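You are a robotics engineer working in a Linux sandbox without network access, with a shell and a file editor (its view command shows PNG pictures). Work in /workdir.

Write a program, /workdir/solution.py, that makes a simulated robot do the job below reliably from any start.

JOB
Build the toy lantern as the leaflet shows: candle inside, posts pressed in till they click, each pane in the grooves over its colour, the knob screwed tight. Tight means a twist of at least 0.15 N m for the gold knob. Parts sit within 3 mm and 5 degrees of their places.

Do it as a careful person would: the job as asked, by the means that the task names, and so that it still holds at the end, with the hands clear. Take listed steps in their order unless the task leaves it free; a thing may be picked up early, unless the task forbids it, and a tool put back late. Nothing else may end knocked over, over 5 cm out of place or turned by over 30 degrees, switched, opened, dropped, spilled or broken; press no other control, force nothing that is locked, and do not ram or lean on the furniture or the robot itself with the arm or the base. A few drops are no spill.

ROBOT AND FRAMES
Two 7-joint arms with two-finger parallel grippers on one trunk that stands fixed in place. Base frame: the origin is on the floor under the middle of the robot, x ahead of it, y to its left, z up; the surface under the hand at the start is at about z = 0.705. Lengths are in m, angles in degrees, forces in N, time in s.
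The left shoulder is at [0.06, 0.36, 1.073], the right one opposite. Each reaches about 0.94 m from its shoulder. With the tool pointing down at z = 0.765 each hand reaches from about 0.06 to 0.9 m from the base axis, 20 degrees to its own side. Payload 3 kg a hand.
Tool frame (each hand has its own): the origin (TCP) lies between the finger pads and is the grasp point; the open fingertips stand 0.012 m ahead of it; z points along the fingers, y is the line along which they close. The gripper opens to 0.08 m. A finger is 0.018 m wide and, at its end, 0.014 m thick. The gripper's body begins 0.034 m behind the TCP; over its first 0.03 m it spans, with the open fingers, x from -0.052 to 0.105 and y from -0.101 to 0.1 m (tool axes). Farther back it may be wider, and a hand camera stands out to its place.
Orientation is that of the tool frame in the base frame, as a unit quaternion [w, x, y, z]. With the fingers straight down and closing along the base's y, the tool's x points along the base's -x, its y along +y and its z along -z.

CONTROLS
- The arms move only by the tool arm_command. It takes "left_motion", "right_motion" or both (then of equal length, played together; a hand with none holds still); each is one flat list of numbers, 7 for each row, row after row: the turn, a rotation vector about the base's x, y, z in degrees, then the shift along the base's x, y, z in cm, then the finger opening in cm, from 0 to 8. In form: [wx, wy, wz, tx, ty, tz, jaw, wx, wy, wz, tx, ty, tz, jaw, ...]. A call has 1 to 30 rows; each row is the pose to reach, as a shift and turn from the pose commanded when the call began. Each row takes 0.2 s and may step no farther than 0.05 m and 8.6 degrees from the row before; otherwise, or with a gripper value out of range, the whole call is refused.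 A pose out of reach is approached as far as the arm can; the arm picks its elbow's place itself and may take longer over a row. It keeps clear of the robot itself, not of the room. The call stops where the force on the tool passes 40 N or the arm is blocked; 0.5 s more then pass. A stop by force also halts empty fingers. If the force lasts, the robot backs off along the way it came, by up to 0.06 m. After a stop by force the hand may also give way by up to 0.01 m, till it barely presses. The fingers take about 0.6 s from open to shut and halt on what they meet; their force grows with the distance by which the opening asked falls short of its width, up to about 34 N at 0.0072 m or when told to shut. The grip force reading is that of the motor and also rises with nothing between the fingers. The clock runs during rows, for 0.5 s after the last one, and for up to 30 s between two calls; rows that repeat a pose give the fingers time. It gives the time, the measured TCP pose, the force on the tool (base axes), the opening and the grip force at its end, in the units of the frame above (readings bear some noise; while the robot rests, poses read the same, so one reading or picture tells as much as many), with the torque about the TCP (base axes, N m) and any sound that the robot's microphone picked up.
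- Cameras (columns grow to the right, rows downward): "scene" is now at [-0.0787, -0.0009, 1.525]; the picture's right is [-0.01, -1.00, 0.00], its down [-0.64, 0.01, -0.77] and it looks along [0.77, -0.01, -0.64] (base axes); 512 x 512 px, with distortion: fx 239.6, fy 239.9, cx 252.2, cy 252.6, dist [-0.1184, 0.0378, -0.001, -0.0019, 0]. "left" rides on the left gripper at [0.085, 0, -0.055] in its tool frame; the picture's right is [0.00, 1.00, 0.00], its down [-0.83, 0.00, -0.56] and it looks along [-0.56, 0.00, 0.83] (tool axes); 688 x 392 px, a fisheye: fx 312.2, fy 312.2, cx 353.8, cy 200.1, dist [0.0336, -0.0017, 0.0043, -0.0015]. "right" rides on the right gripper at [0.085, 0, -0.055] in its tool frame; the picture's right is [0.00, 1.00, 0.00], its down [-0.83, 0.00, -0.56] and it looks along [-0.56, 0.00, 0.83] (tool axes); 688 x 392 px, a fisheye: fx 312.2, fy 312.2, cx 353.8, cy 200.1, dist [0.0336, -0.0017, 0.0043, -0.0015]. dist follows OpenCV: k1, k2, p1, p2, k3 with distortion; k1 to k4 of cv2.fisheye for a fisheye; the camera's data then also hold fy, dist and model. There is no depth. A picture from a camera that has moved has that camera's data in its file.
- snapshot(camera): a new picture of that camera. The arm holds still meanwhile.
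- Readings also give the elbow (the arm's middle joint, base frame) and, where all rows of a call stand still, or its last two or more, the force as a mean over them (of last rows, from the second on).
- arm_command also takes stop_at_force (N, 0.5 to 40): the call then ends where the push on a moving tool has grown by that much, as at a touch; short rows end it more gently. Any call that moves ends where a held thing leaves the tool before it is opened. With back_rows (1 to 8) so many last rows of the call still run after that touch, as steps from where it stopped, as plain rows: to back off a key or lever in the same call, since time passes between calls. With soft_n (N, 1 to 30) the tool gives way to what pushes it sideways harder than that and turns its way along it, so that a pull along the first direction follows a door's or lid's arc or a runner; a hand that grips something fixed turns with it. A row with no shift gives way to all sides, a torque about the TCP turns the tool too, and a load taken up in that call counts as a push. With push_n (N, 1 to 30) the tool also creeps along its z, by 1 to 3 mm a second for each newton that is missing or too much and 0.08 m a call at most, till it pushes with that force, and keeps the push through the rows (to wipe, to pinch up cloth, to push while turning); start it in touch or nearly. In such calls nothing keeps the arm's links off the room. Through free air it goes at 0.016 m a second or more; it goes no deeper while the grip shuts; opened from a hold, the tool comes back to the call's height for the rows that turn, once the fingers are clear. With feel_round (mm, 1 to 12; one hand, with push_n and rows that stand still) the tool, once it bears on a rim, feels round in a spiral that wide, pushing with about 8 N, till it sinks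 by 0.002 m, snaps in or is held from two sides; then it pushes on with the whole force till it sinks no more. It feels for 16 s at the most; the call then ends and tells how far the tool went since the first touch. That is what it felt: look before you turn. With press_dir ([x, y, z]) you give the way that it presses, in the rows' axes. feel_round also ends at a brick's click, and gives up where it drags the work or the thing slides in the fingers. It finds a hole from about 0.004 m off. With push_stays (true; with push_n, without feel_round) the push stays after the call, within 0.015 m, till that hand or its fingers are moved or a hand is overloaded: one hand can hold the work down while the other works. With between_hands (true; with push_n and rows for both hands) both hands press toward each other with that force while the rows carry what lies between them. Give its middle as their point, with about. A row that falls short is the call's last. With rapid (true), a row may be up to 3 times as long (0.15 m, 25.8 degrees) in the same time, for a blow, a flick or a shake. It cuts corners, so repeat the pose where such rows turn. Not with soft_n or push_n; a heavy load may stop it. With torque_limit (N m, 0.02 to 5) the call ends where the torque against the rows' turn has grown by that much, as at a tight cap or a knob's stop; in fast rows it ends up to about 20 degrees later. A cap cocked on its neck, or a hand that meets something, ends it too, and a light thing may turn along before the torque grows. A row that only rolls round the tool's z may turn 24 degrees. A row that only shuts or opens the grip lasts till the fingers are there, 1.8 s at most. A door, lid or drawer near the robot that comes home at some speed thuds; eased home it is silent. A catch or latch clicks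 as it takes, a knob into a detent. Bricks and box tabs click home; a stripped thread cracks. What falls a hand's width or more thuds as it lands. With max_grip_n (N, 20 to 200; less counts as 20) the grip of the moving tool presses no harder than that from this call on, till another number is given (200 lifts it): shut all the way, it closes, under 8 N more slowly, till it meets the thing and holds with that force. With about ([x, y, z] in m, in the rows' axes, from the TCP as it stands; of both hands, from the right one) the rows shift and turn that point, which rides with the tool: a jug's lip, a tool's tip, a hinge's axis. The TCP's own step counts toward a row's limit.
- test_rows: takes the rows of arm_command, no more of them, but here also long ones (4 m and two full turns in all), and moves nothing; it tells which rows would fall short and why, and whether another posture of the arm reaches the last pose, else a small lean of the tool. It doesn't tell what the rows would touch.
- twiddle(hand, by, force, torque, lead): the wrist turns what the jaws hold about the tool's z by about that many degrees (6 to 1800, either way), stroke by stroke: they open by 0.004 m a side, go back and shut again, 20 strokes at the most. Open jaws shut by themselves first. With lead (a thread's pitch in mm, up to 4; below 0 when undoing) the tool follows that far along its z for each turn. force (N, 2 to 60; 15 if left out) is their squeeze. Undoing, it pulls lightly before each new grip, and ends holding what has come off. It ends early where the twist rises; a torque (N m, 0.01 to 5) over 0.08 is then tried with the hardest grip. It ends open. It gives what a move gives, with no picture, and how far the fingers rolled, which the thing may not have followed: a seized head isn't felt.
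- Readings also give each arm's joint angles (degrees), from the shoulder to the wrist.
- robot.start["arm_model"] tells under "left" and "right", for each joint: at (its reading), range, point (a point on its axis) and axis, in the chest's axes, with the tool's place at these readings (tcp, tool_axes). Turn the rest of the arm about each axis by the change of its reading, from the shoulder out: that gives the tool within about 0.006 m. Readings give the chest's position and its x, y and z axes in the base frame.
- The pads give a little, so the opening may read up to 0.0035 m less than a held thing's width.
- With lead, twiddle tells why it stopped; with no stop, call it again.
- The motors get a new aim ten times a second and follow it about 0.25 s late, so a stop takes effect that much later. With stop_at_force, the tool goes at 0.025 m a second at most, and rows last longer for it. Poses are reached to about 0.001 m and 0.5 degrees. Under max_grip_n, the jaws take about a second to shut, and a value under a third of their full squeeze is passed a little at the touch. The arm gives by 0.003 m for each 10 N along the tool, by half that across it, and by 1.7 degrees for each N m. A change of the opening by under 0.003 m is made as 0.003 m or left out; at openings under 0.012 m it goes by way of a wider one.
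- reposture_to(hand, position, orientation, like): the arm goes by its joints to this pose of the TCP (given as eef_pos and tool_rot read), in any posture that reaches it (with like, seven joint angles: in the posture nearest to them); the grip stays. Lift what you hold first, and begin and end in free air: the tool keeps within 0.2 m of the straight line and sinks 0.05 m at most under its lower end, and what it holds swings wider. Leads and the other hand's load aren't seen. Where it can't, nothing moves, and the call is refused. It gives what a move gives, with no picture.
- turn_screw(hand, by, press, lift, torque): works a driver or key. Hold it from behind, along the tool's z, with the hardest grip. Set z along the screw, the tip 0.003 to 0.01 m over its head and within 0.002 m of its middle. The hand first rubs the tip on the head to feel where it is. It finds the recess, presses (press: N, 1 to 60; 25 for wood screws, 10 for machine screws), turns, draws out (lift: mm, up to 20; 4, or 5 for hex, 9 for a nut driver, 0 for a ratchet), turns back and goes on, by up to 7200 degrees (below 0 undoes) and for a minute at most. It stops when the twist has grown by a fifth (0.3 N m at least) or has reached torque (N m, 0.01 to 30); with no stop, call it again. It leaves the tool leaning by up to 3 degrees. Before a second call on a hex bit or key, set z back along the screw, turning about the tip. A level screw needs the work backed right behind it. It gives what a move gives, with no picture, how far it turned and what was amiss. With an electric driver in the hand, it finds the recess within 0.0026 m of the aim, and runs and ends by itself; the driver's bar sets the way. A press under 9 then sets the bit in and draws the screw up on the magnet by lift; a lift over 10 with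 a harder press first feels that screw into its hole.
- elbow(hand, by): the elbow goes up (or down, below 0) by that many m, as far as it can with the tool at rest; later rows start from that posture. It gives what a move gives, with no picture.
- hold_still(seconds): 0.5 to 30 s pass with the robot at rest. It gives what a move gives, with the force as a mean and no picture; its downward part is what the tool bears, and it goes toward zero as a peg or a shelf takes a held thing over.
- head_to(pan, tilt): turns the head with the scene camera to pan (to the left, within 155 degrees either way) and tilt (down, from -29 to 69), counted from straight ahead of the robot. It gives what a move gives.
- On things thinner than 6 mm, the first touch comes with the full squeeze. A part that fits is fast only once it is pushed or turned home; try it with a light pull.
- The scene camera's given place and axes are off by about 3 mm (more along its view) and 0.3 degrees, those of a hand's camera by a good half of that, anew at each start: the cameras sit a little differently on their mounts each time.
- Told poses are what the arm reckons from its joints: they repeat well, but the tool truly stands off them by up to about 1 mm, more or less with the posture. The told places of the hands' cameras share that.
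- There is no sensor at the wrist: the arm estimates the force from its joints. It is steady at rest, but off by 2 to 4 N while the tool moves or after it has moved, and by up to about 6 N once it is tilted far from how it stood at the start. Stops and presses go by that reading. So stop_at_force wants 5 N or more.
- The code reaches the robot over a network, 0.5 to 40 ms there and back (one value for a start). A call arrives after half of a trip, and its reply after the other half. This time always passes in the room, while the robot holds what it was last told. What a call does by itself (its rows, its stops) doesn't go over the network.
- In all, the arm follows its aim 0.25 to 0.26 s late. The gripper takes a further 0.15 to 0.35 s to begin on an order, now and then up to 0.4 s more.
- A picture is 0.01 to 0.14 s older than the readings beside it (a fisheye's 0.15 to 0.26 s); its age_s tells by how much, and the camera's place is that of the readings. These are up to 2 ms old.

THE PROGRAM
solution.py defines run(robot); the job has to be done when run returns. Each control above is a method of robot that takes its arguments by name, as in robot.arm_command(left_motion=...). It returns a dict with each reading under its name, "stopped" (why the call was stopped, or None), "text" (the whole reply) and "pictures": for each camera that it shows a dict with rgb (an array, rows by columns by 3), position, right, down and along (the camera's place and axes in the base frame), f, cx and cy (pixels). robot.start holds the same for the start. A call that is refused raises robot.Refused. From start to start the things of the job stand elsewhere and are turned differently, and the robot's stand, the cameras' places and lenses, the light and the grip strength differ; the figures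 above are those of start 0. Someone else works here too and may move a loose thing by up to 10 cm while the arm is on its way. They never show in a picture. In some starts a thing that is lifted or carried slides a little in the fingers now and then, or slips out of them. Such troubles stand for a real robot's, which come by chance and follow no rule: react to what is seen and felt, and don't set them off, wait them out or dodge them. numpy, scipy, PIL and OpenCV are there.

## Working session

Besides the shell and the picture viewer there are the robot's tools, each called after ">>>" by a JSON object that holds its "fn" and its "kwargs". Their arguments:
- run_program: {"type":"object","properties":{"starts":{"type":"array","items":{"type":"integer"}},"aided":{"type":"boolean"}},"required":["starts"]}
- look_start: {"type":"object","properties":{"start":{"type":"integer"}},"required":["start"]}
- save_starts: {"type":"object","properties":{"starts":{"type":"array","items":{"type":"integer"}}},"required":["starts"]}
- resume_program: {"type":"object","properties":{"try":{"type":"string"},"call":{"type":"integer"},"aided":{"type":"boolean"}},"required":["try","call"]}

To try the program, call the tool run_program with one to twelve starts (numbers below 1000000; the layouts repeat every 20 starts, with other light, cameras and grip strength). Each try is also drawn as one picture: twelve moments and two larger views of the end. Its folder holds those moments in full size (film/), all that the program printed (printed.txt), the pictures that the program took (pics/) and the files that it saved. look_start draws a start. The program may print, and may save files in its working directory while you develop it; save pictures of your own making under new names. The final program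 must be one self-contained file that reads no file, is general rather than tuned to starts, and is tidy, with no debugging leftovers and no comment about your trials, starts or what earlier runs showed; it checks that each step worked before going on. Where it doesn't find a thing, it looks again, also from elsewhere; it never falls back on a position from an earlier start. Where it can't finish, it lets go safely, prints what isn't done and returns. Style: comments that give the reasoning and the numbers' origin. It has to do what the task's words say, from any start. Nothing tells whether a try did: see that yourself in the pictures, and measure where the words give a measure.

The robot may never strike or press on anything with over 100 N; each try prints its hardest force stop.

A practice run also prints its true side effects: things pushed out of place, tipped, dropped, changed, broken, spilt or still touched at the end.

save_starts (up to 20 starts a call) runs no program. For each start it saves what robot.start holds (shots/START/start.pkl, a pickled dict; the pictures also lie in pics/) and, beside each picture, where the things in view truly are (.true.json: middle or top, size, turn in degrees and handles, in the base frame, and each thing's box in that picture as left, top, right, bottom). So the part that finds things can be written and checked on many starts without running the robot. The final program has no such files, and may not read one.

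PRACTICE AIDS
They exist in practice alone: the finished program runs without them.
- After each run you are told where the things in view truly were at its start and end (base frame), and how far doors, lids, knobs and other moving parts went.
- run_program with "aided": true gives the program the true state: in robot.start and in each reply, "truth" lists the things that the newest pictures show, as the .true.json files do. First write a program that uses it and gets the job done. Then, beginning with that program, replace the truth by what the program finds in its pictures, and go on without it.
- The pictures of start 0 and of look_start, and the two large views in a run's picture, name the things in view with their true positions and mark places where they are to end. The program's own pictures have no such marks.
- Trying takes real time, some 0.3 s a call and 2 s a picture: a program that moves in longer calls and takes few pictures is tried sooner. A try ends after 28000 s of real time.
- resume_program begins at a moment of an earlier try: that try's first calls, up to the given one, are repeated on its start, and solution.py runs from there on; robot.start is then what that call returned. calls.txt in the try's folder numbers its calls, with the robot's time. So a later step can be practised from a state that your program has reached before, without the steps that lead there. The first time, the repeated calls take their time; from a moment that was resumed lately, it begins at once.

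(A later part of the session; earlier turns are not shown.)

```bash
cd /workdir && python3 dev/brief.py -q $(ls runs | grep ^028)
```

```text
== 028_start301
post         0.96 0.98 | [10,1,34]0 | 0.0, FEEL
post         0.90 0.89 | [18,0,32]0 | 0.1, FEEL
knob         1.00 0.83 0.75 | [0,1,2]0 [-1,-1,2]0 [1,0,1]0 [-1,-1,1]0 [-1,1,2]0 [0,-1,0]0 [0,1,1]0 [0,-1,1]0 [1,1,1]0 [-1,-1,1]0 [0,0,-1]0 [ | 0.2, FEEL
== 028_start302
knob         0.93 0.74 | [0,0,2]0 [8,0,-13]7 [1,0,-18]14 [0,0,-18]6 | enter False, holds_fast False, find_lantern False [570., find_lantern False [570., find_lantern False [570., FEEL, SURVEY, PUTBACK, REACH
== 028_start304
post         0.94 0.93 | [0,-1,34]0 [0,1,34]1 | 0.1, FEEL
post         0.98 0.97 | [0,0,34]0 | 0.2, FEEL
red pane     0.92 0.85 | [1,0,30]2 [1,-1,30]0 | -0.3, SURVEY
knob         0.93 0.87 | [1,0,4]0 [-1,0,3]0 [1,0,3]0 [-1,0,3]0 [1,0,4]0 [1,0,2]0 | 0.9
== 028_start306
post         0.93 0.95 | [-1,0,33]0 | 0.1, FEEL
post         0.98 0.96 | [1,0,34]0 | -0.3, FEEL
post         0.99 0.99 | [0,0,34]0 | -0.3, FEEL
red pane     0.99 0.91 0.98 0.98 | [1,-1,50]2 [2,0,51]0 [4,0,50]4 [8,1,48]8 [18,0,45]22 [20,0,44]26 [1,0,30]1 | enter False, holds_fast False, inspect, see_home False, -0.1, FEEL, SURVEY
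red pane     1.00 0.99 | [-13,0,10]90 [-12,0,10]52 [-13,0,10]1 [0,0,32]1 | -0.3, SURVEY
knob         0.97 0.83 | [1,0,2]0 [-2,0,2]0 [1,0,1]0 [1,0,3]0 [0,0,1]0 [2,0,1]0 [0,0,1]0 [0,0,-1]0 | 0.8
== 028_start307
post         0.94 0.94 | [0,0,34]0 | -0.3, FEEL
post         0.99 0.99 | [1,0,34]0 | -0.3, FEEL
red pane     0.98 0.98 | [1,0,31]2 [1,-1,30]0 [1,1,31]0 | -0.3
knob         0.93 0.81 | [0,0,2]0 [0,0,0]0 [-1,0,2]0 [-1,0,0]0 [1,0,-1]0 | 0.3, FEEL
== 028_start309
post         0.99 0.97 | [1,0,33]0 [-1,1,32]0 [0,1,34]0 | -0.2, FEEL
post         0.94 0.94 | [1,1,34]0 [-1,1,33]0 | -0.1, FEEL
knob         0.93 0.73 | [0,0,3]0 [-1,0,1]0 [1,0,2]0 [-1,-1,2]0 [0,-1,0]1 [1,1,0]0 [0,-1,1]0 [0,1,1]0 [1,1,-2]0 [-1,0,-1]0 | 0.4, FEEL
== 028_start311
post         0.99 0.99 | [-1,0,33]0 | -0.4, FEEL
red pane     0.99 1.00 | [6,0,53]2 [5,0,59]2 [4,0,59]4 [5,0,58]0 | -0.2, FEEL
knob         1.00 0.95 | [1,0,2]0 [-1,0,2]0 [2,1,2]0 [2,-1,3]0 [1,1,2]0 [-1,-1,3]0 [0,1,3]0 [1,-1,1]0 [0,2,2]0 [-1,-1,2]0 [0,1,1]0 [0,1 | 0.4
== 028_start312
post         0.87 0.85 | [9,0,34]0 | -0.4, FEEL
post         0.95 0.92 0.35 0.43 0.80 0.95 0.98 0.27 0.37 0.80 0.94 0.97 0.26 | [-1,-1,33]0 | sight False, sight False, grip False, sight False, sight False, grip False, sight False, SURVEY, SLIP
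== 028_start313
square roof  0.93 0.88 | [0,0,23]0 [1,-1,21]1 | -0.0, FEEL
knob         0.90 0.78 | [0,0,3]0 [1,0,1]0 [-1,0,2]0 [1,0,1]0 [0,0,-1]0 | 0.6, FEEL
== 028_start314
post         0.99 0.98 | [0,-1,33]0 [0,1,33]0 | -0.4, FEEL
post         0.98 0.97 | [1,1,34]0 | 0.0, FEEL
post         0.98 0.92 | [0,0,34]0 | 0.1, FEEL
bead         1.00 0.97 1.00 | [-5,0,11]0 | 0.7, FEEL
```

```bash
cd /workdir && awk '/> build_in knob/{f=1} f' runs/028_start302/log.txt | cut -c1-230 | head -90
```

```text
> build_in knob 
> fetch knob 
> sight left knob 
    c292 t499 r [458.8 -420.0 1020.4 -0.1 15.1 -0.4] F 0.3 2.0 -0.9 Tz -0.11 w 40.5   
    c293 t503 l [537.6 253.4 971.6 0.1 -0.1 -65.0] F 0.0 1.4 0.1 Tz 0.07 w 45.0   
   refine knob [75] [538.5 249.7 705.0 0.0 0.0 0.0] d [0.4 -2.7 -5.6 0.0 0.0 0.0] 0.93
   fit sight [75] [538.5 249.7 705.0 0.0 0.0 0.0] d [-0.0 -0.0 -0.0 0.0 0.0 0.0] 0.93
    c295 t504 l [538.7 249.7 971.5 -0.2 0.1 -29.8] F -0.5 0.3 -0.2 Tz 0.02 w 45.0   
    c296 t508 l [538.6 249.8 893.1 -0.3 -0.1 -30.0] F 0.1 1.1 2.0 Tz 0.19 w 45.0   
    c297 t512 l [538.5 249.5 814.0 0.2 -0.2 -30.0] F -0.7 -0.4 0.6 Tz 0.08 w 45.0   
    c298 t515 l [538.9 249.7 754.8 -0.2 0.1 -30.0] F -0.6 -0.5 2.4 Tz 0.11 w 45.0   
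   refine knob [75, 76] [539.3 250.6 710.3 0.0 0.0 0.0] d [0.8 0.9 5.3 0.0 0.0 0.0] 0.74
   fit sight [76] [539.4 250.6 710.3 0.0 0.0 0.0] d [0.1 -0.0 -0.0 0.0 0.0 0.0] 0.76
< sight True 
> grip left knob 
    c300 t516 l [539.8 250.2 750.0 -0.2 0.1 -30.0] F -0.6 0.3 1.6 Tz 0.09 w 45.0   
    c301 t518 l [539.1 250.8 723.5 0.3 -0.1 -30.0] F 0.3 -0.9 1.6 Tz 0.0 w 45.0   
    c302 t520 l [539.2 250.8 723.5 0.3 -0.1 -30.0] F 0.4 -1.0 1.5 Tz 0.0 w 27.0   
< grip True 
    c303 t521 l [539.0 250.9 747.8 0.3 -0.1 -30.1] F 0.7 -0.4 -0.8 Tz 0.09 w 27.0   T[0, 0, 2] tilt 0
> aim left 
    c304 t525 l [570.4 -68.0 970.1 -0.2 -0.3 32.0] F -0.2 0.3 0.9 Tz -0.02 w 27.0   T[1, -1, 2] tilt 1
   fit see_grip [77] [570.3 -67.9 970.5 -0.0 -0.0 32.1] d [0.7 0.1 0.7 -0.0 -0.0 0.0] 0.85
   fit see_grip [77] [570.0 -68.0 970.7 -0.0 -0.0 32.1] d [0.4 0.1 0.9 -0.0 -0.0 0.0] 0.85
   fit see_lantern [77] [569.8 -68.1 729.1 -0.1 -0.0 92.0] d [0.2 0.9 0.1 -0.0 0.1 -0.1] 0.94
    c306 t527 l [569.6 -68.1 964.4 -0.2 0.3 32.0] F -0.4 0.1 1.3 Tz 0.11 w 27.0   T[0, 0, 2] tilt 0
   fit see_grip [78] [569.1 -67.8 964.4 -0.0 -0.0 32.1] d [0.0 -0.0 0.0 -0.0 -0.0 0.0] 0.88
   fit see_grip [78] [569.0 -67.9 964.5 -0.0 -0.0 32.1] d [-0.1 -0.0 0.1 -0.0 -0.0 0.0] 0.85
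   fit see_lantern [78] [570.2 -67.6 729.2 -0.1 -0.0 92.1] d [0.5 -0.4 0.2 -0.0 0.1 0.1] 0.95
> enter left 
    c308 t529 l [570.4 -67.9 940.5 -0.2 0.3 32.0] F 0.0 -0.4 1.0 Tz 0.16 w 27.0   T[0, 0, 3] tilt 0
    c309 t530 l [569.3 -67.8 941.5 -0.2 -0.3 32.6] F 0.7 -0.3 -0.2 Tz -0.01 w 27.0   T[0, 0, 2] tilt 1
    c310 t532 l [569.8 -67.6 937.2 -0.2 -0.3 32.3] F -0.2 -0.3 -0.9 Tz 0.13 w 27.0 row 5 (left hand): TOUCH  T[1, 0, 2] tilt 1
    c311 t549 l [571.1 -68.2 935.6 -0.3 -0.2 33.2] F 0.6 -1.2 8.6 Tz 0.02 w 27.0  ['the left tool went since the first touch: [0.0006, -0.0002, -0.0003]'] T[1, -1, 2] tilt 0
< enter False 
> holds_fast left 
    c312 t550 l [570.7 -67.9 935.7 -0.3 -0.1 31.7] F 2.4 -1.7 6.5 Tz -0.03 w 27.0   T[0, 0, 2] tilt 0
    c313 t551 l [570.6 -68.2 935.7 -0.3 0.0 -8.3] F 4.3 -3.9 7.7 Tz -0.01 w 27.0   T[1, 0, 2] tilt 0
    c314 t553 l [569.5 -67.0 938.1 -0.1 0.4 -8.3] F 2.7 -2.2 -3.0 Tz -0.03 w 26.7   T[0, 0, 2] tilt 1
   fit holds_fast [79] [571.1 -67.8 731.1 -0.3 -0.4 92.9] d [-0.3 -0.8 -0.0 -0.4 0.2 0.8] 0.58
< holds_fast False 
> aim left 
    c316 t555 l [569.6 -66.4 970.3 0.2 -0.1 -27.8] F 0.0 -0.5 -2.1 Tz 0.09 w 26.7   T[1, 0, 1] tilt 1
   fit see_grip [80] [569.2 -66.3 970.2 -0.0 0.0 -27.8] d [0.1 -0.0 0.1 -0.0 0.0 -0.0] 0.78
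   fit see_grip [80] [569.2 -66.3 970.2 -0.0 0.0 -27.8] d [0.1 0.0 0.1 -0.0 -0.0 0.0] 0.82
   fit see_lantern [80] [571.6 -69.9 729.1 -0.0 0.0 91.9] d [-2.4 -1.3 0.1 0.0 0.0 -0.2] 0.13
> find_lantern
> survey 
    c318 t559 r [461.5 -161.2 1019.9 1.3 14.9 -1.7] F -0.6 -15.2 2.3 Tz -1.06 w 79.5  ['right hand out of reach, approached as far as the arm can: row 8 (row 8: the arm would meet the other arm; short by 0.037 m and 0.0 degrees)']
    c319 t560 r [461.2 -161.5 1020.4 1.4 14.9 -1.8] F -0.3 -15.4 1.8 Tz -1.11 w 79.5  ['right hand out of reach, approached as far as the arm can: row 1 (row 1: the arm would meet the other arm; short by 0.021 m and 1.0 degrees)']
    c320 t561 r [484.6 -157.8 1019.0 1.6 14.2 -2.1] F -13.3 -25.6 3.2 Tz -1.19 w 79.5  ['right hand out of reach, approached as far as the arm can: row 1 (row 1: the arm would meet the other arm; short by 0.01 m and 0.0 degrees)']
    c321 t562 r [484.8 -157.2 1018.7 1.6 14.1 -1.9] F -13.0 -24.6 3.7 Tz -1.09 w 79.5  ['right hand out of reach, approached as far as the arm can: row 1 (row 1: the arm would meet the other arm; short by 0.036 m and 1.0 degrees)'
    c322 t563 r [484.8 -157.2 1018.7 1.6 14.1 -1.9] F -13.1 -24.6 3.8 Tz -1.09 w 79.5  ['right hand out of reach, approached as far as the arm can: row 1 (row 1: the arm would meet the other arm; short by 0.04 m and 0.0 degrees)']
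    c323 t564 r [484.8 -157.2 1018.7 1.6 14.1 -1.9] F -13.1 -24.7 3.7 Tz -1.09 w 79.5  ['right hand out of reach, approached as far as the arm can: row 1 (row 1: the arm would meet the other arm; short by 0.04 m and 0.0 degrees)']
    c324 t566 r [459.3 -415.0 1020.4 -2.1 16.1 2.2] F 1.3 1.1 -1.4 Tz 0.05 w 79.5   
> find_lantern 
< find_lantern False [570.2 -67.6 729.2 -0.1 -0.0 92.1]
> survey 
    c326 t570 r [438.2 -178.8 1020.2 -1.2 15.6 1.2] F 0.7 -0.9 0.3 Tz -0.02 w 79.5  ['right hand out of reach, approached as far as the arm can: row 7 (row 7: the arm would meet the other arm; short by 0.03 m and 0.0 degrees)'] 
    c327 t570 r [438.2 -178.9 1020.2 -1.1 15.6 1.0] F 0.8 -0.9 0.4 Tz -0.05 w 79.5  ['right hand out of reach, approached as far as the arm can: row 1 (row 1: the arm would meet the other arm; short by 0.037 m and 0.0 degrees)'] 
    c328 t571 r [440.4 -177.1 1020.1 -1.1 15.6 1.0] F -0.3 -0.9 -0.1 Tz -0.04 w 79.5  ['right hand out of reach, approached as far as the arm can: row 1 (row 1: the arm would meet the other arm; short by 0.033 m and 0.0 degrees)']
    c329 t572 r [440.4 -177.3 1020.2 -1.1 15.6 1.0] F -0.4 -0.9 -0.1 Tz -0.05 w 79.5  ['right hand out of reach, approached as far as the arm can: row 1 (row 1: the arm would meet the other arm; short by 0.035 m and 0.0 degrees)']
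    c330 t573 r [516.1 -203.8 1020.1 -2.2 12.3 6.8] F -1.3 0.7 2.1 Tz -0.13 w 79.5 row 4 (left hand): the force on the tool passed its limit at 57 N (the readings are from after the stop) (hand on the other arm)  
    c331 t574 r [545.6 -214.5 1020.7 -1.8 13.8 6.6] F 0.0 -1.8 2.5 Tz 0.08 w 79.5 row 3 (left hand): the force on the tool passed its limit at 46 N (the readings are from after the stop) (hand on the other arm)  
    c332 t576 r [420.3 -259.9 1019.4 0.1 15.2 -0.6] F -0.5 1.0 0.7 Tz -0.02 w 79.5   
> find_lantern 
< find_lantern False [570.2 -67.6 729.2 -0.1 -0.0 92.1]
> survey 
    c334 t579 r [462.2 -166.0 1020.0 0.1 15.2 -0.5] F 1.5 2.1 0.4 Tz 0.09 w 79.5  ['right hand out of reach, approached as far as the arm can: row 4 (row 4: the arm would meet the other arm; short by 0.036 m and 0.0 degrees)'] 
    c335 t580 r [462.2 -166.5 1020.0 0.1 15.2 -0.6] F 1.1 1.6 0.5 Tz 0.07 w 79.5  ['right hand out of reach, approached as far as the arm can: row 1 (row 1: the arm would meet the other arm; short by 0.035 m and 0.0 degrees)'] 
    c336 t580 r [463.2 -165.8 1019.9 0.1 15.2 -0.6] F 0.2 1.0 0.6 Tz 0.05 w 79.5  ['right hand out of reach, approached as far as the arm can: row 1 (row 1: the arm would meet the other arm; short by 0.034 m and 0.0 degrees)'] 
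    c337 t581 r [464.5 -165.0 1020.0 0.1 15.2 -0.6] F 0.0 1.0 -0.1 Tz 0.05 w 79.5  ['right hand out of reach, approached as far as the arm can: row 1 (row 1: the arm would meet the other arm; short by 0.034 m and 0.0 degrees)'] 
    c338 t583 r [563.9 -226.8 1020.8 -1.0 14.2 3.8] F -0.8 -0.3 1.9 Tz 0.14 w 79.5 row 5 (right hand): the force on the tool passed its limit at 41 N (the readings are from after the stop)  
    c339 t584 r [592.6 -244.5 1019.8 -1.2 13.7 6.4] F 0.0 -1.4 1.0 Tz 0.04 w 79.5 row 3 (right hand): the force on the tool passed its limit at 40 N (the readings are from after the stop)  
    c340 t586 r [519.3 -339.6 1020.4 0.1 15.4 -0.5] F 0.9 1.8 -0.5 Tz 0.08 w 79.5   
> find_lantern 
< find_lantern False [570.2 -67.6 729.2 -0.1 -0.0 92.1]
> clear_away
> put_back left
    c342 t589 r [459.9 -420.3 1019.5 0.0 14.8 -0.4] F 0.8 1.0 -1.1 Tz 0.01 w 79.5   
    c343 t592 l [573.4 273.6 823.2 6.5 18.0 -3.8] F 0.2 -0.4 -3.0 Tz 0.11 w 27.3 row 14 (left hand): the force on the tool passed its limit at 46 N (the readings are from after the stop)  T[8, 0, -13] tilt 7
    c344 t596 l [544.6 243.3 811.1 -0.3 -0.9 -30.1] F -1.3 -2.7 4.0 Tz 0.12 w 21.9 row 17 (left hand): the force on the tool passed its limit at 50 N (the readings are from after the stop)  T[1, 0, -18] tilt 14
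    c345 t599 l [459.2 420.5 1019.0 -0.0 15.1 0.2] F -0.7 -1.0 -2.6 Tz 0.03 w 21.9   T[0, 0, -18] tilt 6
    c346 t600 r [460.1 -419.4 1020.4 -0.2 14.9 0.7] F 1.2 1.0 -1.0 Tz 0.03 w 79.5   
```

```bash
cd /workdir && awk '/> build_in post/{n++} n>=2' runs/028_start312/log.txt | cut -c1-250 | grep -v "^    c.* w 80" | head -130
```

```text
> build_in post 
> fetch post 
> sight left post 
    c74 t131 l [705.2 278.7 884.5 -14.9 1.1 -94.8] F 0.9 -0.4 -0.5 Tz -0.07 w 36.1   
   refine post [26] [704.7 258.9 725.9 0.0 0.0 -94.5] d [1.0 0.0 -0.1 0.0 0.0 0.0] 0.87
   fit sight [26] [704.7 258.9 725.8 0.0 0.0 -94.5] d [0.0 0.0 -0.1 0.0 0.0 0.0] 0.88
    c76 t131 l [704.5 259.4 884.2 -14.9 1.2 -94.5] F 0.5 -0.2 0.2 Tz 0.1 w 36.1   
    c77 t133 l [705.0 258.3 861.4 -15.0 1.1 -94.3] F -0.6 0.4 1.4 Tz -0.12 w 36.1   
   refine post [26, 27] [704.7 259.7 725.8 0.0 0.0 -94.1] d [-0.8 -0.1 -0.1 0.0 0.0 0.4] 0.85
   fit sight [27] [704.6 259.6 725.7 0.0 0.0 -94.2] d [0.1 -0.1 -0.0 0.0 0.0 -0.1] 0.84
< sight True 
> grip left post 
    c79 t134 l [705.2 258.4 856.6 -15.0 1.1 -94.3] F -2.1 -0.9 0.5 Tz -0.13 w 36.1   
    c80 t137 l [703.6 259.9 809.1 -15.0 1.1 -94.3] F 0.7 -0.5 1.2 Tz -0.14 w 36.1   
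    c81 t138 l [704.0 260.1 809.3 -14.9 1.0 -93.9] F 0.1 0.2 1.3 Tz -0.17 w 17.9   
< grip True 
    c82 t140 l [703.8 259.6 833.3 -14.9 1.0 -93.9] F -0.1 -0.1 -0.7 Tz 0.06 w 17.9   T[9, 0, 34] tilt 0
> aim left 
    c83 t143 l [678.3 -59.4 962.3 -4.4 -14.2 -17.5] F 0.0 0.4 2.5 Tz -0.27 w 17.9   T[9, 0, 34] tilt 0
   fit see_grip [28] [678.8 -58.9 962.4 0.0 -0.2 -17.5] d [0.4 0.1 0.0 0.1 -0.1 -0.0] 0.97
   fit see_grip [28] [678.8 -58.9 962.4 0.0 -0.2 -17.5] d [0.4 0.1 0.1 0.1 -0.1 -0.0] 0.98
   fit see_lantern [28] [688.8 -18.4 728.9 0.0 -0.0 -17.4] d [-0.4 0.5 -0.1 0.0 -0.0 -0.0] 0.94
    c85 t145 l [715.1 -71.8 849.1 -4.7 -14.3 -17.4] F -0.2 -0.9 -1.7 Tz -0.25 w 17.9   T[8, 0, 34] tilt 0
   fit see_grip [29] [715.6 -71.0 848.9 -0.0 0.0 -17.4] d [0.1 0.0 -0.2 -0.0 0.0 0.0] 0.97
   fit see_grip [29] [715.6 -71.0 848.8 -0.0 0.0 -17.4] d [0.1 0.0 -0.3 -0.0 -0.0 0.0] 0.97
   fit see_lantern [29] [688.8 -18.8 729.0 -0.0 -0.1 -17.7] d [0.2 -0.4 0.0 -0.0 -0.1 -0.2] 0.83
> enter left 
    c87 t148 l [714.7 -71.7 827.3 -4.7 -14.3 -17.4] F 1.2 -1.5 0.3 Tz 0.05 w 17.9   T[9, 0, 34] tilt 0
    c88 t149 l [715.0 -71.6 827.5 -4.4 -14.2 -18.1] F 1.5 -1.8 0.3 Tz 0.1 w 17.9   T[9, 0, 34] tilt 0
    c89 t150 l [715.3 -72.2 822.5 -4.4 -14.2 -18.1] F -1.1 -1.0 -1.7 Tz -0.13 w 17.9 row 6 (left hand): TOUCH  T[9, 0, 34] tilt 0
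    c90 t154 l [716.1 -71.5 812.5 -4.8 -14.1 -18.0] F 0.0 0.4 -1.0 Tz -0.03 w 17.9 row 3 (left hand): it sank and bears again, or is held from two sides ['the left tool went since the first touch: [0.0003, 0.0007, -0.0008]', 'heard: snap'] T[9, 0, 34
< enter True 
> press_home left 
< press_home True 
> let_go left
    c91 t155 l [716.2 -71.4 812.6 -4.8 -14.1 -18.0] F 0.7 1.1 -0.3 Tz -0.04 w 23.2   
    c92 t156 l [716.2 -71.4 812.6 -4.8 -14.1 -18.0] F 0.7 1.0 -0.4 Tz -0.04 w 36.1   
    c93 t158 l [716.4 -71.6 860.9 -4.8 -14.1 -18.0] F 0.5 0.4 1.6 Tz -0.19 w 36.1   
> see_home left post  
> inspect left post 
   fit see_lantern [30] [689.1 -18.4 728.9 -0.0 -0.1 -17.4] d [0.1 0.5 -0.1 0.0 -0.1 0.3] 0.91
   fit inspect [30] [717.1 -71.1 728.6 0.1 0.0 -17.4] d [0.5 0.0 -0.4 0.1 0.1 -0.0] 0.94
< inspect -0.4 
< see_home True 
> build_in post 
> fetch post 
> sight left post 
    c95 t162 l [700.0 200.2 881.9 0.1 0.2 -94.5] F 0.7 -1.3 -2.8 Tz 0.1 w 36.1   
   refine post [31] [700.2 200.5 725.7 0.0 0.0 85.3] d [0.1 0.0 -0.4 0.0 0.0 -0.4] 0.95
   fit sight [31] [700.2 200.4 725.4 0.0 0.0 85.3] d [-0.1 0.0 -0.2 0.0 0.0 -0.0] 0.95
    c97 t163 l [700.0 199.9 882.0 0.2 0.2 -94.8] F 0.6 -0.5 -2.9 Tz 0.09 w 36.1   
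    c98 t165 l [699.9 200.2 860.9 0.1 0.2 -94.9] F 0.0 -1.6 0.1 Tz -0.02 w 36.1   
   refine post [31, 32] [700.0 200.6 725.6 0.0 0.0 85.6] d [0.1 0.2 -0.1 0.0 0.0 0.4] 0.92
   fit sight [32] [699.8 200.5 725.4 0.0 0.0 85.6] d [-0.1 0.2 -0.2 0.0 0.0 -0.0] 0.91
< sight True 
> grip left post 
    c100 t166 l [699.9 200.2 856.2 -0.4 -0.2 -94.3] F -1.3 -2.2 1.4 Tz 0.11 w 36.1   
    c101 t169 l [699.9 200.6 806.9 0.1 0.2 -94.5] F 1.7 -1.3 -1.2 Tz -0.06 w 36.1   
    c102 t170 l [699.9 200.6 807.0 0.1 0.2 -94.5] F 1.7 -1.3 -0.7 Tz -0.05 w 17.9   
< grip True 
    c103 t171 l [699.8 200.5 830.9 0.2 0.2 -94.3] F -0.3 -0.5 0.0 Tz -0.06 w 17.9   T[-1, -1, 33] tilt 0
> aim left 
    c104 t172 l [699.7 201.2 930.8 0.2 -0.0 -94.3] F -1.5 -2.0 -0.9 Tz 0.06 w 0.0 row 4 (left hand): the held thing left the tool  
    c105 t174 l [699.7 200.8 931.1 0.2 -0.0 -94.3] F -0.3 -1.7 -1.3 Tz 0.13 w 36.1   
> survey 
    c106 t177 l [459.5 420.2 1020.5 -0.1 14.8 -0.1] F 1.9 -0.9 -0.3 Tz -0.07 w 36.1   
> find_lantern 
< find_lantern True [688.3 -18.3 729.7 0.0 0.0 -17.3]
> find_parts 
< find_parts  post[696.2 139.6 728.0 0.0 0.0 85.5] red pane[734.2 -260.2 710.3 0.0 -1.0 90.1] yellow pane[549.5 -259.6 709.8 0.0 2.1 90.0] yellow pane[672.6 -258.9 710.3 -0.0 0.1 90.4] red pane[613.1 -260.0 710.1 0.0 -0.1 90.2] square roof[584.1 -401
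> fetch post 
> sight left post 
    c123 t216 l [695.7 138.8 882.2 -0.1 -0.1 -4.4] F -0.1 -1.0 -0.3 Tz -0.06 w 36.5   
   refine post [41] [689.8 140.4 748.7 3.5 -10.8 96.4] d [0.3 6.5 20.8 -10.5 -4.3 10.8] 0.35
   fit sight [41] [689.8 140.4 748.8 3.5 -10.8 96.5] d [-0.0 -0.0 0.1 0.0 -0.0 0.1] 0.34
< sight False 
> survey 
    c125 t218 l [460.2 418.8 1020.7 -0.5 14.7 0.1] F -0.3 -1.5 0.9 Tz -0.04 w 36.5   
    c134 t231 l [459.1 120.4 1020.3 0.0 15.2 0.0] F -0.5 1.3 0.2 Tz 0.02 w 79.8   
    c136 t233 l [660.0 119.8 1019.5 0.2 15.5 -0.1] F -1.1 -1.4 0.6 Tz -0.2 w 79.8   
    c138 t236 l [659.7 419.1 1020.4 -0.1 14.9 0.1] F 2.6 -1.4 0.1 Tz -0.08 w 79.8   
    c140 t238 l [460.2 419.7 1019.9 -0.1 15.1 -0.4] F -0.5 -0.9 -1.3 Tz 0.0 w 79.8   
> find_lantern 
< find_lantern True [688.2 -18.4 729.7 0.0 0.0 -17.4]
> find_parts 
< find_parts  post[695.8 139.6 728.4 3.5 -10.8 96.4] red pane[733.1 -259.8 710.4 0.0 -0.4 90.1] yellow pane[549.5 -259.3 709.6 0.0 2.1 89.9] yellow pane[672.6 -258.8 710.4 0.0 0.0 89.9] red pane[613.1 -260.3 710.1 0.0 -0.1 90.3] square roof[583.9 -40
> sight left post 
    c142 t257 l [665.6 129.5 886.6 3.4 -10.9 6.2] F -0.3 -0.4 -0.2 Tz -0.11 w 35.7   
   refine post [50] [684.4 139.4 754.0 7.7 -15.3 116.5] d [2.1 6.2 27.3 -5.0 -3.6 20.1] 0.43
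   fit sight [50] [684.3 139.4 754.1 7.7 -15.3 116.4] d [0.0 0.1 0.1 0.0 0.0 -0.1] 0.41
< sight False 
> survey 
    c144 t260 l [460.0 419.7 1020.3 -0.1 15.1 -0.3] F 1.1 0.3 0.4 Tz 0.14 w 35.7   
> find_lantern 
< find_lantern True [688.4 -18.4 729.8 0.0 0.0 -17.1]
> find_parts 
< find_parts  post[699.9 195.3 732.7 0.0 0.0 85.7] post[695.8 140.2 728.8 0.0 0.0 85.7] red pane[735.0 -259.5 710.6 0.0 -1.5 90.8] yellow pane[673.7 -259.2 710.3 0.0 -0.6 90.5] yellow pane[553.4 -259.9 710.1 0.0 -0.8 90.6] red pane[612.0 -259.3 709.9
> sight left post 
    c162 t306 l [699.9 194.8 885.3 -0.3 0.3 -94.5] F -1.1 -0.3 0.0 Tz 0.04 w 35.7   
   refine post [59] [698.6 190.7 724.2 17.7 -1.2 82.0] d [-4.7 1.0 -8.5 0.1 -17.8 -3.7] 0.80
   fit sight [59] [698.6 190.6 724.1 17.7 -1.2 82.0] d [-0.1 -0.0 -0.0 0.0 0.0 0.0] 0.74
    c164 t307 l [696.8 164.8 885.1 17.9 -1.5 -98.1] F -0.6 -1.5 -0.6 Tz 0.18 w 35.7   
    c165 t309 l [697.2 166.5 855.6 17.9 -0.9 -97.8] F 1.7 -0.2 1.0 Tz 0.13 w 35.7   
   refine post [59, 60] [699.6 195.7 731.8 32.8 -3.1 84.7] d [7.1 -0.2 5.7 0.2 -15.2 2.7] 0.95
   fit sight [60] [699.6 195.7 731.7 32.8 -3.1 84.8] d [-0.0 0.0 -0.1 -0.0 -0.0 0.1] 0.98
    c167 t310 l [694.9 150.8 855.9 32.6 -3.3 -95.4] F 0.0 -1.7 -1.6 Tz -0.13 w 35.7   
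    c168 t312 l [695.4 151.5 850.8 32.9 -3.0 -95.4] F 2.0 -1.6 -1.1 Tz 0.14 w 35.7   
   refine post [60, 61] [699.7 196.1 732.2 34.5 -3.3 85.3] d [0.5 -0.1 0.1 -0.1 -1.8 0.5] 0.98
   fit sight [61] [699.8 196.0 732.2 34.5 -3.3 85.3] d [-0.0 -0.0 -0.0 0.0 -0.0 -0.0] 0.98
< sight True 
> grip left post 
    c170 t313 l [695.0 148.5 846.1 34.4 -3.5 -95.0] F 0.8 0.0 0.7 Tz 0.03 w 35.7   
    c171 t315 l [695.6 148.6 813.2 34.3 -3.2 -94.5] F 1.2 -1.0 -0.4 Tz -0.16 w 35.7 row 9 (left hand): TOUCH  
< grip False 
> survey 
    c172 t319 l [459.4 420.8 1020.4 -0.1 15.2 -0.0] F -0.1 0.4 -0.6 Tz 0.13 w 35.7   
    c182 t334 l [520.0 40.2 1019.0 0.1 15.2 0.0] F 0.6 0.6 -0.4 Tz 0.03 w 79.4   
    c184 t336 l [719.3 39.7 1020.5 0.0 14.8 -0.1] F 0.4 -0.4 0.3 Tz -0.09 w 79.4   
    c186 t339 l [720.3 338.8 1020.4 -0.2 15.3 0.3] F 0.2 -0.8 0.0 Tz -0.04 w 79.4   
    c188 t341 l [519.8 339.3 1019.5 -0.1 14.9 -0.3] F 2.9 -1.0 0.6 Tz -0.03 w 79.4   
> find_lantern 
< find_lantern True [688.6 -18.4 729.4 0.0 0.0 -17.3]
> find_parts 
< find_parts  post[695.7 140.2 728.7 0.0 0.0 85.7] red pane[731.4 -258.9 710.1 -0.0 1.0 90.1] yellow pane[551.6 -259.0 709.6 0.0 0.8 89.8] red pane[610.1 -259.3 709.5 -0.0 1.9 90.0] yellow pane[678.1 -259.4 710.2 0.0 -3.1 90.4] square roof[584.1 -401
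> sight left post 
    c190 t363 l [694.9 139.7 882.7 -0.2 0.2 -4.4] F 1.1 0.1 -0.4 Tz -0.02 w 36.1   
   refine post [70] [697.6 133.9 726.0 0.0 0.0 48.8] d [-6.2 -2.4 -2.7 0.0 0.0 -36.9] 0.27
   fit sight [70] [697.6 133.9 726.0 0.0 0.0 48.9] d [0.0 0.0 0.0 0.0 0.0 0.1] 0.26
< sight False 
> survey 
```

```bash
cd /workdir && ls runs/028_start312/pics | head -5; cat dev/show.py dev/mont.py; python3 - <<'E'
from PIL import Image
import glob
fs=sorted(glob.glob('/workdir/runs/028_start312/pics/*.png'))
print(len(fs), fs[:6])
E
```

```text
000_left.json
000_left.png
000_right.json
000_right.png
000_scene.json
# show.py run kind view [view..]: overlay of the logged refine result + mask
exec(open('/workdir/dev/vis.py').read())
import re
run,name=sys.argv[1:3]; ns=[int(a) for a in sys.argv[3:]]
K={k.name:k for k,_ in STEPS}[name]; V=runviews(run,ns); ims=[]
for n in ns:
    l=[l for l in open(f'/workdir/runs/{run}/log.txt') if re.match(rf'\s+refine {name} \[(\d+, )?{n}\]',l)][0]
    a=[float(x) for x in l.split('] [')[1].split(']')[0].split()]
    p=pose(np.array(a[:3])/1000,turn(a[3],a[4],0)@turn(z=a[5])); v=V[n]
    ims.append(overlay(v,[(K.shape,p)],size=400,pad=50,gain=170))
    w=View.__new__(View); w.__dict__=dict(v.__dict__); w.rgb=np.dstack([v.mask(K.shape[0].colour)]*3)
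    ims.append(overlay(w,[(K.shape,p)],size=400,pad=50,gain=200))
save('/tmp/a.png',ims,4)
import sys,pickle,glob
from PIL import Image
# usage: mont.py out scale cols files...
out,scale,cols=sys.argv[1],float(sys.argv[2]),int(sys.argv[3]); fs=sys.argv[4:]
ims=[]
for f in fs:
    if f.endswith('.pkl'):
        r=pickle.load(open(f,'rb')); im=Image.fromarray(list(r['pictures'].values())[0]['rgb'])
    else: im=Image.open(f).convert('RGB')
    if im.size==(688,392): im=im.rotate(180)
    ims.append(im.resize((int(im.width*scale),int(im.height*scale)),Image.LANCZOS))
w=max(i.width for i in ims);h=max(i.height for i in ims)
o=Image.new('RGB',(w*cols,h*((len(ims)+cols-1)//cols)))
for i,im in enumerate(ims): o.paste(im,(w*(i%cols),h*(i//cols)))
o.save(out)
110 ['/workdir/runs/028_start312/pics/000_left.png', '/workdir/runs/028_start312/pics/000_right.png', '/workdir/runs/028_start312/pics/000_scene.png', '/workdir/runs/028_start312/pics/004_right.png', '/workdir/runs/028_start312/pics/006_right.png', '/workdir/runs/028_start312/pics/009_right.png']
```

```bash
cd /workdir && ls runs/028_start312/pics/*.png | sed -n '40,66p' | xargs -n1 basename | tr '\n' ' '; python3 dev/mont.py /tmp/a.png 1.0 2 runs/028_start312/pics/124_left.png runs/028_start312/pics/163_left.png runs/028_start312/pics/169_left.png runs/028_start312/pics/118_left.png
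```

```text
140_left.png 143_left.png 145_left.png 147_left.png 150_left.png 153_right.png 155_right.png 157_right.png 160_right.png 162_left.png 164_left.png 166_left.png 168_left.png 171_left.png 174_right.png 176_right.png 178_right.png 180_right.png 184_left.png 186_left.png 188_left.png 190_left.png 193_left.png 196_left.png 199_left.png 205_right.png 207_right.png Traceback (most recent call last):
  File "/workdir/dev/mont.py", line 9, in <module>
    else: im=Image.open(f).convert('RGB')
             ~~~~~~~~~~^^^
    fp = builtins.open(filename, "rb")
FileNotFoundError: [Errno 2] No such file or directory: 'runs/028_start312/pics/124_left.png'
```

```bash
cd /workdir && P=runs/028_start312/pics; ls $P/*.png | xargs -n1 basename | tr '\n' ' ' | cut -c400-900; python3 dev/mont.py /tmp/a.png 1.0 2 $P/164_left.png $P/166_left.png $P/171_left.png $P/162_left.png
```

```text
104_left.png 106_left.png 115_left.png 118_left.png 121_left.png 131_right.png 134_right.png 136_right.png 138_right.png 140_left.png 143_left.png 145_left.png 147_left.png 150_left.png 153_right.png 155_right.png 157_right.png 160_right.png 162_left.png 164_left.png 166_left.png 168_left.png 171_left.png 174_right.png 176_right.png 178_right.png 180_right.png 184_left.png 186_left.png 188_left.png 190_left.png 193_left.png 196_left.png 199_left.png 205_right.png 207_right.png 209_right.png 211_r
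```

View /tmp/a.png

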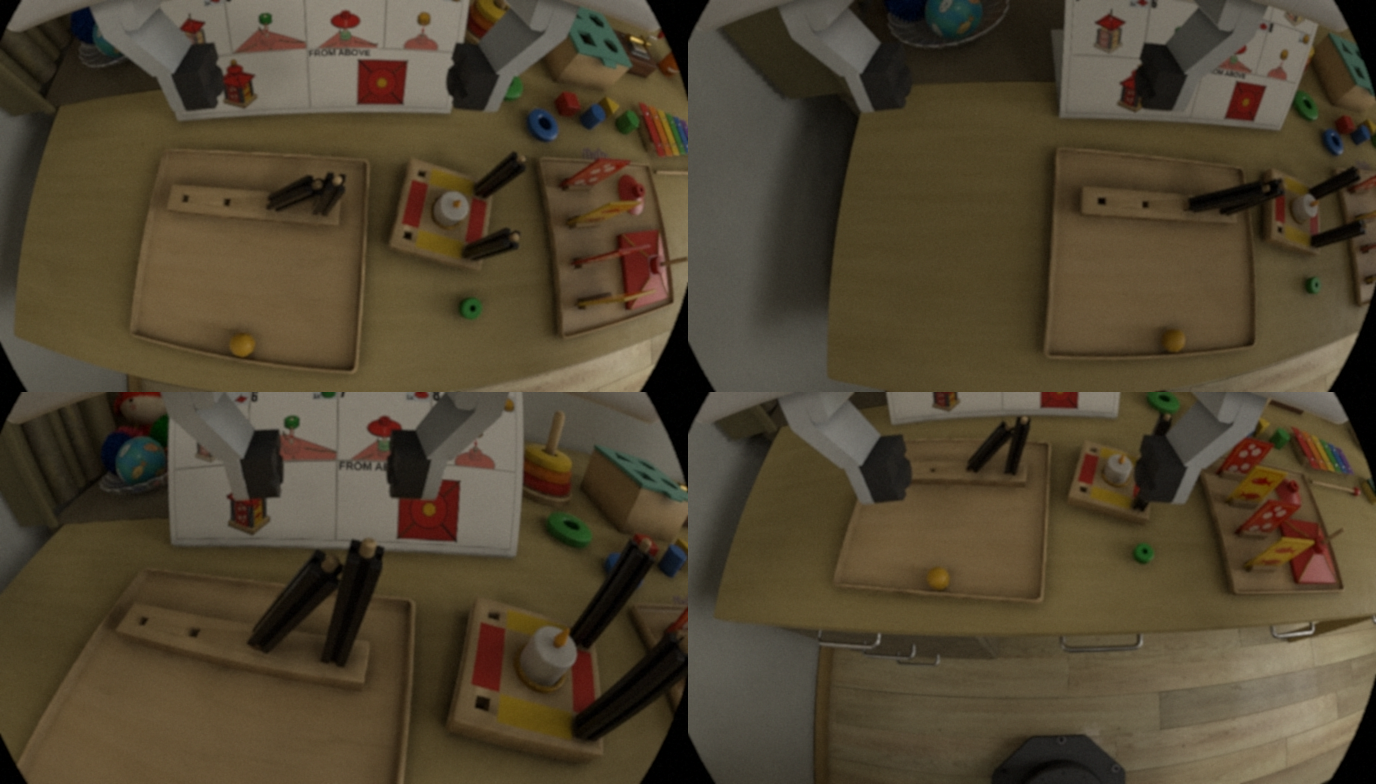

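```bash
cd /workdir && awk '/> build_in red pane/{n++} n==1' runs/028_start306/log.txt | cut -c1-220 | grep -v "^    c.* w \(80\|79\)" | head -70
```

```text
> build_in red pane 
> fetch red pane 
> sight right red pane 
    c132 t219 l [459.0 420.6 1020.7 -0.1 15.1 -0.3] F -2.2 0.7 -0.4 Tz 0.17 w 35.9   
    c133 t222 r [683.0 -161.9 881.5 -0.1 0.1 54.8] F -1.1 0.0 0.8 Tz -0.15 w 22.1   
   refine red pane [40] [679.4 -160.2 709.7 0.0 1.8 89.7] d [0.8 1.8 -0.3 1.3 -0.0 -0.2] 0.99
   fit sight [40] [679.4 -160.1 709.5 0.0 1.9 89.7] d [0.1 0.0 -0.2 0.1 0.0 0.0] 0.98
    c135 t224 r [682.2 -160.5 882.1 -0.2 1.9 90.0] F 0.1 0.0 0.5 Tz -0.07 w 22.1   
    c136 t227 r [682.4 -159.9 834.7 0.3 1.9 89.3] F -0.1 0.4 0.4 Tz 0.02 w 22.1   
   refine red pane [40, 41] [679.2 -160.1 709.3 0.0 2.1 89.8] d [0.1 0.2 -0.4 0.3 0.0 0.2] 0.91
   fit sight [41] [679.1 -160.1 709.3 0.0 2.2 89.9] d [-0.0 0.1 0.0 0.1 0.0 0.1] 0.88
< sight True 
> grip right red pane 
    c138 t228 r [682.6 -160.2 829.4 -0.2 1.9 89.8] F 0.0 0.2 0.6 Tz -0.02 w 22.1   
    c139 t230 r [681.7 -160.0 789.2 -0.2 1.9 89.8] F -0.2 0.2 1.4 Tz 0.05 w 22.1   
    c140 t231 r [681.9 -160.0 789.5 -0.2 2.4 89.8] F -0.4 0.2 1.4 Tz 0.09 w 3.9   
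< grip True 
    c141 t233 r [681.5 -160.5 813.1 -0.2 2.4 89.8] F 0.1 -1.3 -0.5 Tz -0.03 w 3.1   T[1, -1, 50] tilt 2
> aim right 
    c142 t236 r [598.2 31.7 947.4 0.0 -0.3 67.6] F -0.1 -0.4 -0.6 Tz -0.02 w 3.1   T[2, 0, 50] tilt 1
   fit see_grip [42] [597.8 32.1 947.1 -0.2 -0.4 67.6] d [-0.1 -0.0 -0.0 -0.4 0.0 0.2] 0.63
   fit see_lantern [42] [635.9 14.2 729.0 -0.0 0.0 67.0] d [-0.4 1.0 -0.0 0.0 0.0 -0.0] 0.84
    c144 t238 r [598.0 29.7 934.6 -0.2 0.5 66.6] F 0.0 -0.3 0.0 Tz 0.03 w 3.1   T[2, 0, 51] tilt 0
   fit see_grip [43] [597.4 30.2 934.2 -0.0 0.0 66.5] d [-0.1 0.0 -0.0 0.0 0.0 -0.1] 0.49
   fit see_lantern [43] [636.0 14.4 728.7 -0.0 0.0 67.1] d [0.2 0.1 -0.3 0.0 0.0 0.1] 0.84
> enter right 
    c146 t239 r [598.9 31.2 928.0 -0.2 0.4 66.6] F -0.6 0.2 0.5 Tz -0.1 w 3.1 row 4 (right hand): TOUCH  T[2, 1, 50] tilt 0
    c147 t256 r [600.2 32.6 925.7 -0.3 0.3 66.7] F 1.0 3.0 8.3 Tz 0.09 w 3.1  ['the right tool went since the first touch: [0.0015, 0.0014, -0.0023]'] T[4, 0, 50] tilt 4
< enter False 
> holds_fast right 
    c148 t258 r [600.1 30.7 930.2 -0.2 0.3 67.6] F -0.8 0.3 -0.4 Tz -0.1 w 3.1   T[4, 1, 49] tilt 3
< holds_fast False 
> aim right 
    c149 t259 r [598.7 31.1 947.4 -0.2 0.7 66.7] F -0.7 0.0 -0.2 Tz -0.05 w 3.1   T[4, 0, 49] tilt 4
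   fit see_grip [44] [598.0 31.0 947.1 0.2 0.6 66.6] d [-0.1 -0.0 -0.0 0.6 0.0 -0.1] 0.56
   fit see_lantern [44] [633.1 12.5 728.7 0.0 0.0 69.5] d [-2.9 1.9 -0.3 0.0 0.0 2.5] 0.88
    c151 t261 r [594.2 27.7 933.8 -0.1 -0.1 69.4] F -0.1 -0.7 0.8 Tz 0.01 w 3.1   T[4, 1, 50] tilt 3
   fit see_grip [45] [593.8 27.6 933.7 0.0 0.2 69.6] d [-0.1 -0.0 -0.0 0.2 0.0 0.2] 0.56
   fit see_lantern [45] [633.2 12.7 729.0 0.0 0.0 69.6] d [0.2 -0.1 -0.0 0.0 -0.0 0.0] 0.83
> enter right 
    c153 t262 r [594.6 27.9 933.2 -0.1 -0.1 69.5] F -0.1 0.3 0.6 Tz 0.06 w 3.1 row 3 (right hand): TOUCH  T[5, 1, 49] tilt 4
    c154 t279 r [595.4 26.7 930.3 -0.2 -0.5 68.9] F 0.1 2.3 7.8 Tz -0.06 w 3.1  ['the right tool went since the first touch: [0.0002, -0.0019, -0.0024]'] T[8, 1, 48] tilt 8
< enter True 
> press_home right 
    c155 t281 r [595.2 26.1 917.9 -0.5 -0.6 68.6] F -0.8 0.9 4.5 Tz -0.05 w 3.1 row 5 (right hand): TOUCH  T[18, 0, 45] tilt 22
    c156 t283 r [595.2 26.1 913.5 -0.4 -0.6 68.6] F -0.1 2.5 10.4 Tz 0.0 w 3.1   T[20, 0, 44] tilt 26
< press_home True 
> let_go right
    c157 t285 r [595.5 26.3 914.3 -0.4 -0.7 68.8] F -0.6 1.0 0.3 Tz -0.01 w 8.3   
    c158 t286 r [595.5 26.3 914.3 -0.4 -0.7 68.8] F -0.6 1.0 0.3 Tz -0.03 w 22.4   
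    c159 t289 r [594.5 24.9 948.2 0.1 -0.6 68.8] F -1.4 0.3 -0.3 Tz -0.06 w 22.4   
> see_home right red pane  
> inspect right red pane 
    c160 t291 r [593.6 27.8 869.1 -0.3 0.0 119.2] F -0.2 -0.5 -0.4 Tz -0.01 w 22.4   
   fit see_lantern [46] [632.7 12.6 729.2 -0.0 0.0 69.9] d [-0.3 0.4 0.2 0.0 0.0 0.3] 0.83
   fit inspect [46] [593.3 27.0 729.2 -0.0 0.0 69.9] d [0.0 0.0 0.0 0.0 0.0 -0.0] 0.00
   fit inspect [46] [593.3 27.0 736.2 -0.0 0.0 69.9] d [0.0 0.0 0.0 0.0 0.0 -0.0] 0.00
   fit inspect [46] [593.3 27.0 743.2 -0.0 0.0 69.9] d [0.0 0.0 0.0 0.0 0.0 -0.0] 0.00
   fit inspect [46] [593.3 27.0 750.2 -0.0 0.0 69.9] d [0.0 0.0 0.0 0.0 0.0 -0.0] 0.00
   fit inspect [46] [593.3 27.0 757.2 -0.0 0.0 69.9] d [0.0 0.0 0.0 0.0 0.0 -0.0] 0.00
   fit inspect [46] [593.3 27.0 764.2 -0.0 0.0 69.9] d [0.0 0.0 0.0 0.0 0.0 -0.0] 0.00
   fit inspect [46] [593.3 27.0 771.2 -0.0 0.0 69.9] d [0.0 0.0 0.0 0.0 0.0 -0.0] 0.00
   fit inspect [46] [593.3 27.0 778.2 -0.0 0.0 69.9] d [0.0 0.0 0.0 0.0 0.0 -0.0] 0.00
   fit inspect [46] [593.3 27.0 785.2 -0.0 0.0 69.9] d [0.0 0.0 0.0 0.0 0.0 -0.0] 0.00
   fit inspect [46] [593.3 27.0 792.2 -0.0 0.0 69.9] d [0.0 0.0 0.0 0.0 0.0 -0.0] 0.00
   fit inspect [46] [593.3 27.0 799.2 -0.0 0.0 69.9] d [0.0 0.0 0.0 0.0 0.0 -0.0] 0.00
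   fit inspect [46] [593.3 27.0 806.2 -0.0 0.0 69.9] d [0.0 0.0 0.0 0.0 0.0 -0.0] 0.00
   fit inspect [46] [593.3 27.0 813.2 -0.0 0.0 69.9] d [0.0 0.0 0.0 0.0 0.0 -0.0] 0.00
   fit inspect [46] [593.3 27.0 820.2 -0.0 0.0 69.9] d [0.0 0.0 0.0 0.0 0.0 -0.0] 0.00
   fit inspect [46] [593.3 27.0 827.2 -0.0 0.0 69.9] d [0.0 0.0 0.0 0.0 0.0 -0.0] 0.00
```

```bash
cd /workdir && grep -n -B6 -A3 "passed its limit" runs/028_start309/log.txt | cut -c1-220; for r in runs/02[0-8]_*; do awk '/> build_in knob/{f=1} f && /> enter/{g=1} g{print} /< enter/{if(g) exit}' $r/log.txt 2>/dev/null | grep "^    c" | tail -2 | awk -v r=$r '{printf "%s z=%s F=%s %s | ", (NR==1?r:""), $6, $13, ($0 ~ /TOUCH/ ? "TOUCH" : ($0 ~ /first touch/ ? "FEEL" : ""))} END {if (NR) print ""}'; done
```

```text
169-   refine post [30, 31] [553.9 258.7 725.7 0.0 0.0 88.9] d [-0.3 0.1 -0.1 0.0 0.0 -0.1] 0.95
170-   fit sight [31] [553.8 258.4 725.6 0.0 0.0 88.8] d [-0.3 0.1 -0.1 0.0 0.0 -0.1] 0.96
171-< sight True 
172-> grip left post 
173-    c99 t164 l [553.8 258.6 855.5 -0.2 0.2 -91.5] F -1.1 0.0 3.2 Tz 0.03 w 36.0   
174-    c100 t166 l [554.8 259.4 807.3 0.1 -0.1 -91.0] F 0.9 -1.3 2.9 Tz 0.07 w 36.0   
175:    c101 t168 l [553.8 259.6 807.1 0.1 -0.1 -91.0] F 0.7 1.3 1.5 Tz 0.13 w 18.0 row 1 (left hand): the force on the tool passed its limit at 40 N (the readings are from after the stop)  
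176-< grip True 
177-    c102 t169 l [553.5 259.5 831.7 0.1 -0.1 -91.0] F 2.0 1.1 1.4 Tz -0.01 w 18.0   T[0, 0, 40] tilt 0
178-> aim left 
runs/020_start45 z=938.0 F=1.3 TOUCH |  z=938.4 F=7.8 FEEL | 
runs/020_start47 z=941.5 F=1.2  |  z=936.8 F=1.8 TOUCH | 
runs/020_start48 z=936.9 F=-0.4 TOUCH |  z=935.2 F=9.4 FEEL | 
runs/020_start49 z=940.6 F=0.3 TOUCH |  z=936.5 F=7.6 FEEL | 
runs/020_start63 z=936.8 F=0.9 TOUCH |  z=936.5 F=7.5 FEEL | 
runs/023_start103 z=939.8 F=-0.2 TOUCH |  z=940.1 F=10.2 FEEL | 
runs/023_start116 z=941.7 F=1.1  |  z=936.9 F=0.5 TOUCH | 
runs/024_start101 z=940.1 F=0.0 TOUCH |  z=935.4 F=6.1 FEEL | 
runs/024_start102 z=946.3 F=-0.7  |  z=940.0 F=0.5 TOUCH | 
runs/024_start103 z=945.1 F=0.8  |  z=939.8 F=1.5 TOUCH | 
runs/024_start105 z=938.7 F=0.4 TOUCH |  z=935.5 F=7.8 FEEL | 
runs/024_start106 z=941.9 F=-0.7  |  z=936.7 F=0.6 TOUCH | 
runs/024_start107 z=938.6 F=-1.1 TOUCH |  z=935.1 F=7.4 FEEL | 
runs/024_start119 z=941.8 F=-0.3  |  z=937.0 F=0.4 TOUCH | 
runs/028_start301 z=938.7 F=1.4 TOUCH |  z=935.5 F=6.8 FEEL | 
runs/028_start302 z=937.2 F=-0.9 TOUCH |  z=935.6 F=8.6 FEEL | 
runs/028_start304 z=943.6 F=-0.8  |  z=937.2 F=-0.1 TOUCH | 
runs/028_start306 z=940.4 F=-1.0  |  z=935.8 F=-0.4 TOUCH | 
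runs/028_start307 z=940.1 F=1.2 TOUCH |  z=934.8 F=0.4 FEEL | 
runs/028_start309 z=939.7 F=0.0 TOUCH |  z=935.5 F=10.2 FEEL | 
runs/028_start311 z=941.7 F=-0.5  |  z=936.3 F=0.4 TOUCH | 
runs/028_start313 z=940.8 F=1.2 TOUCH |  z=935.5 F=8.6 FEEL | 
runs/028_start314 z=941.8 F=-1.2  |  z=937.3 F=-0.3 TOUCH | 
```

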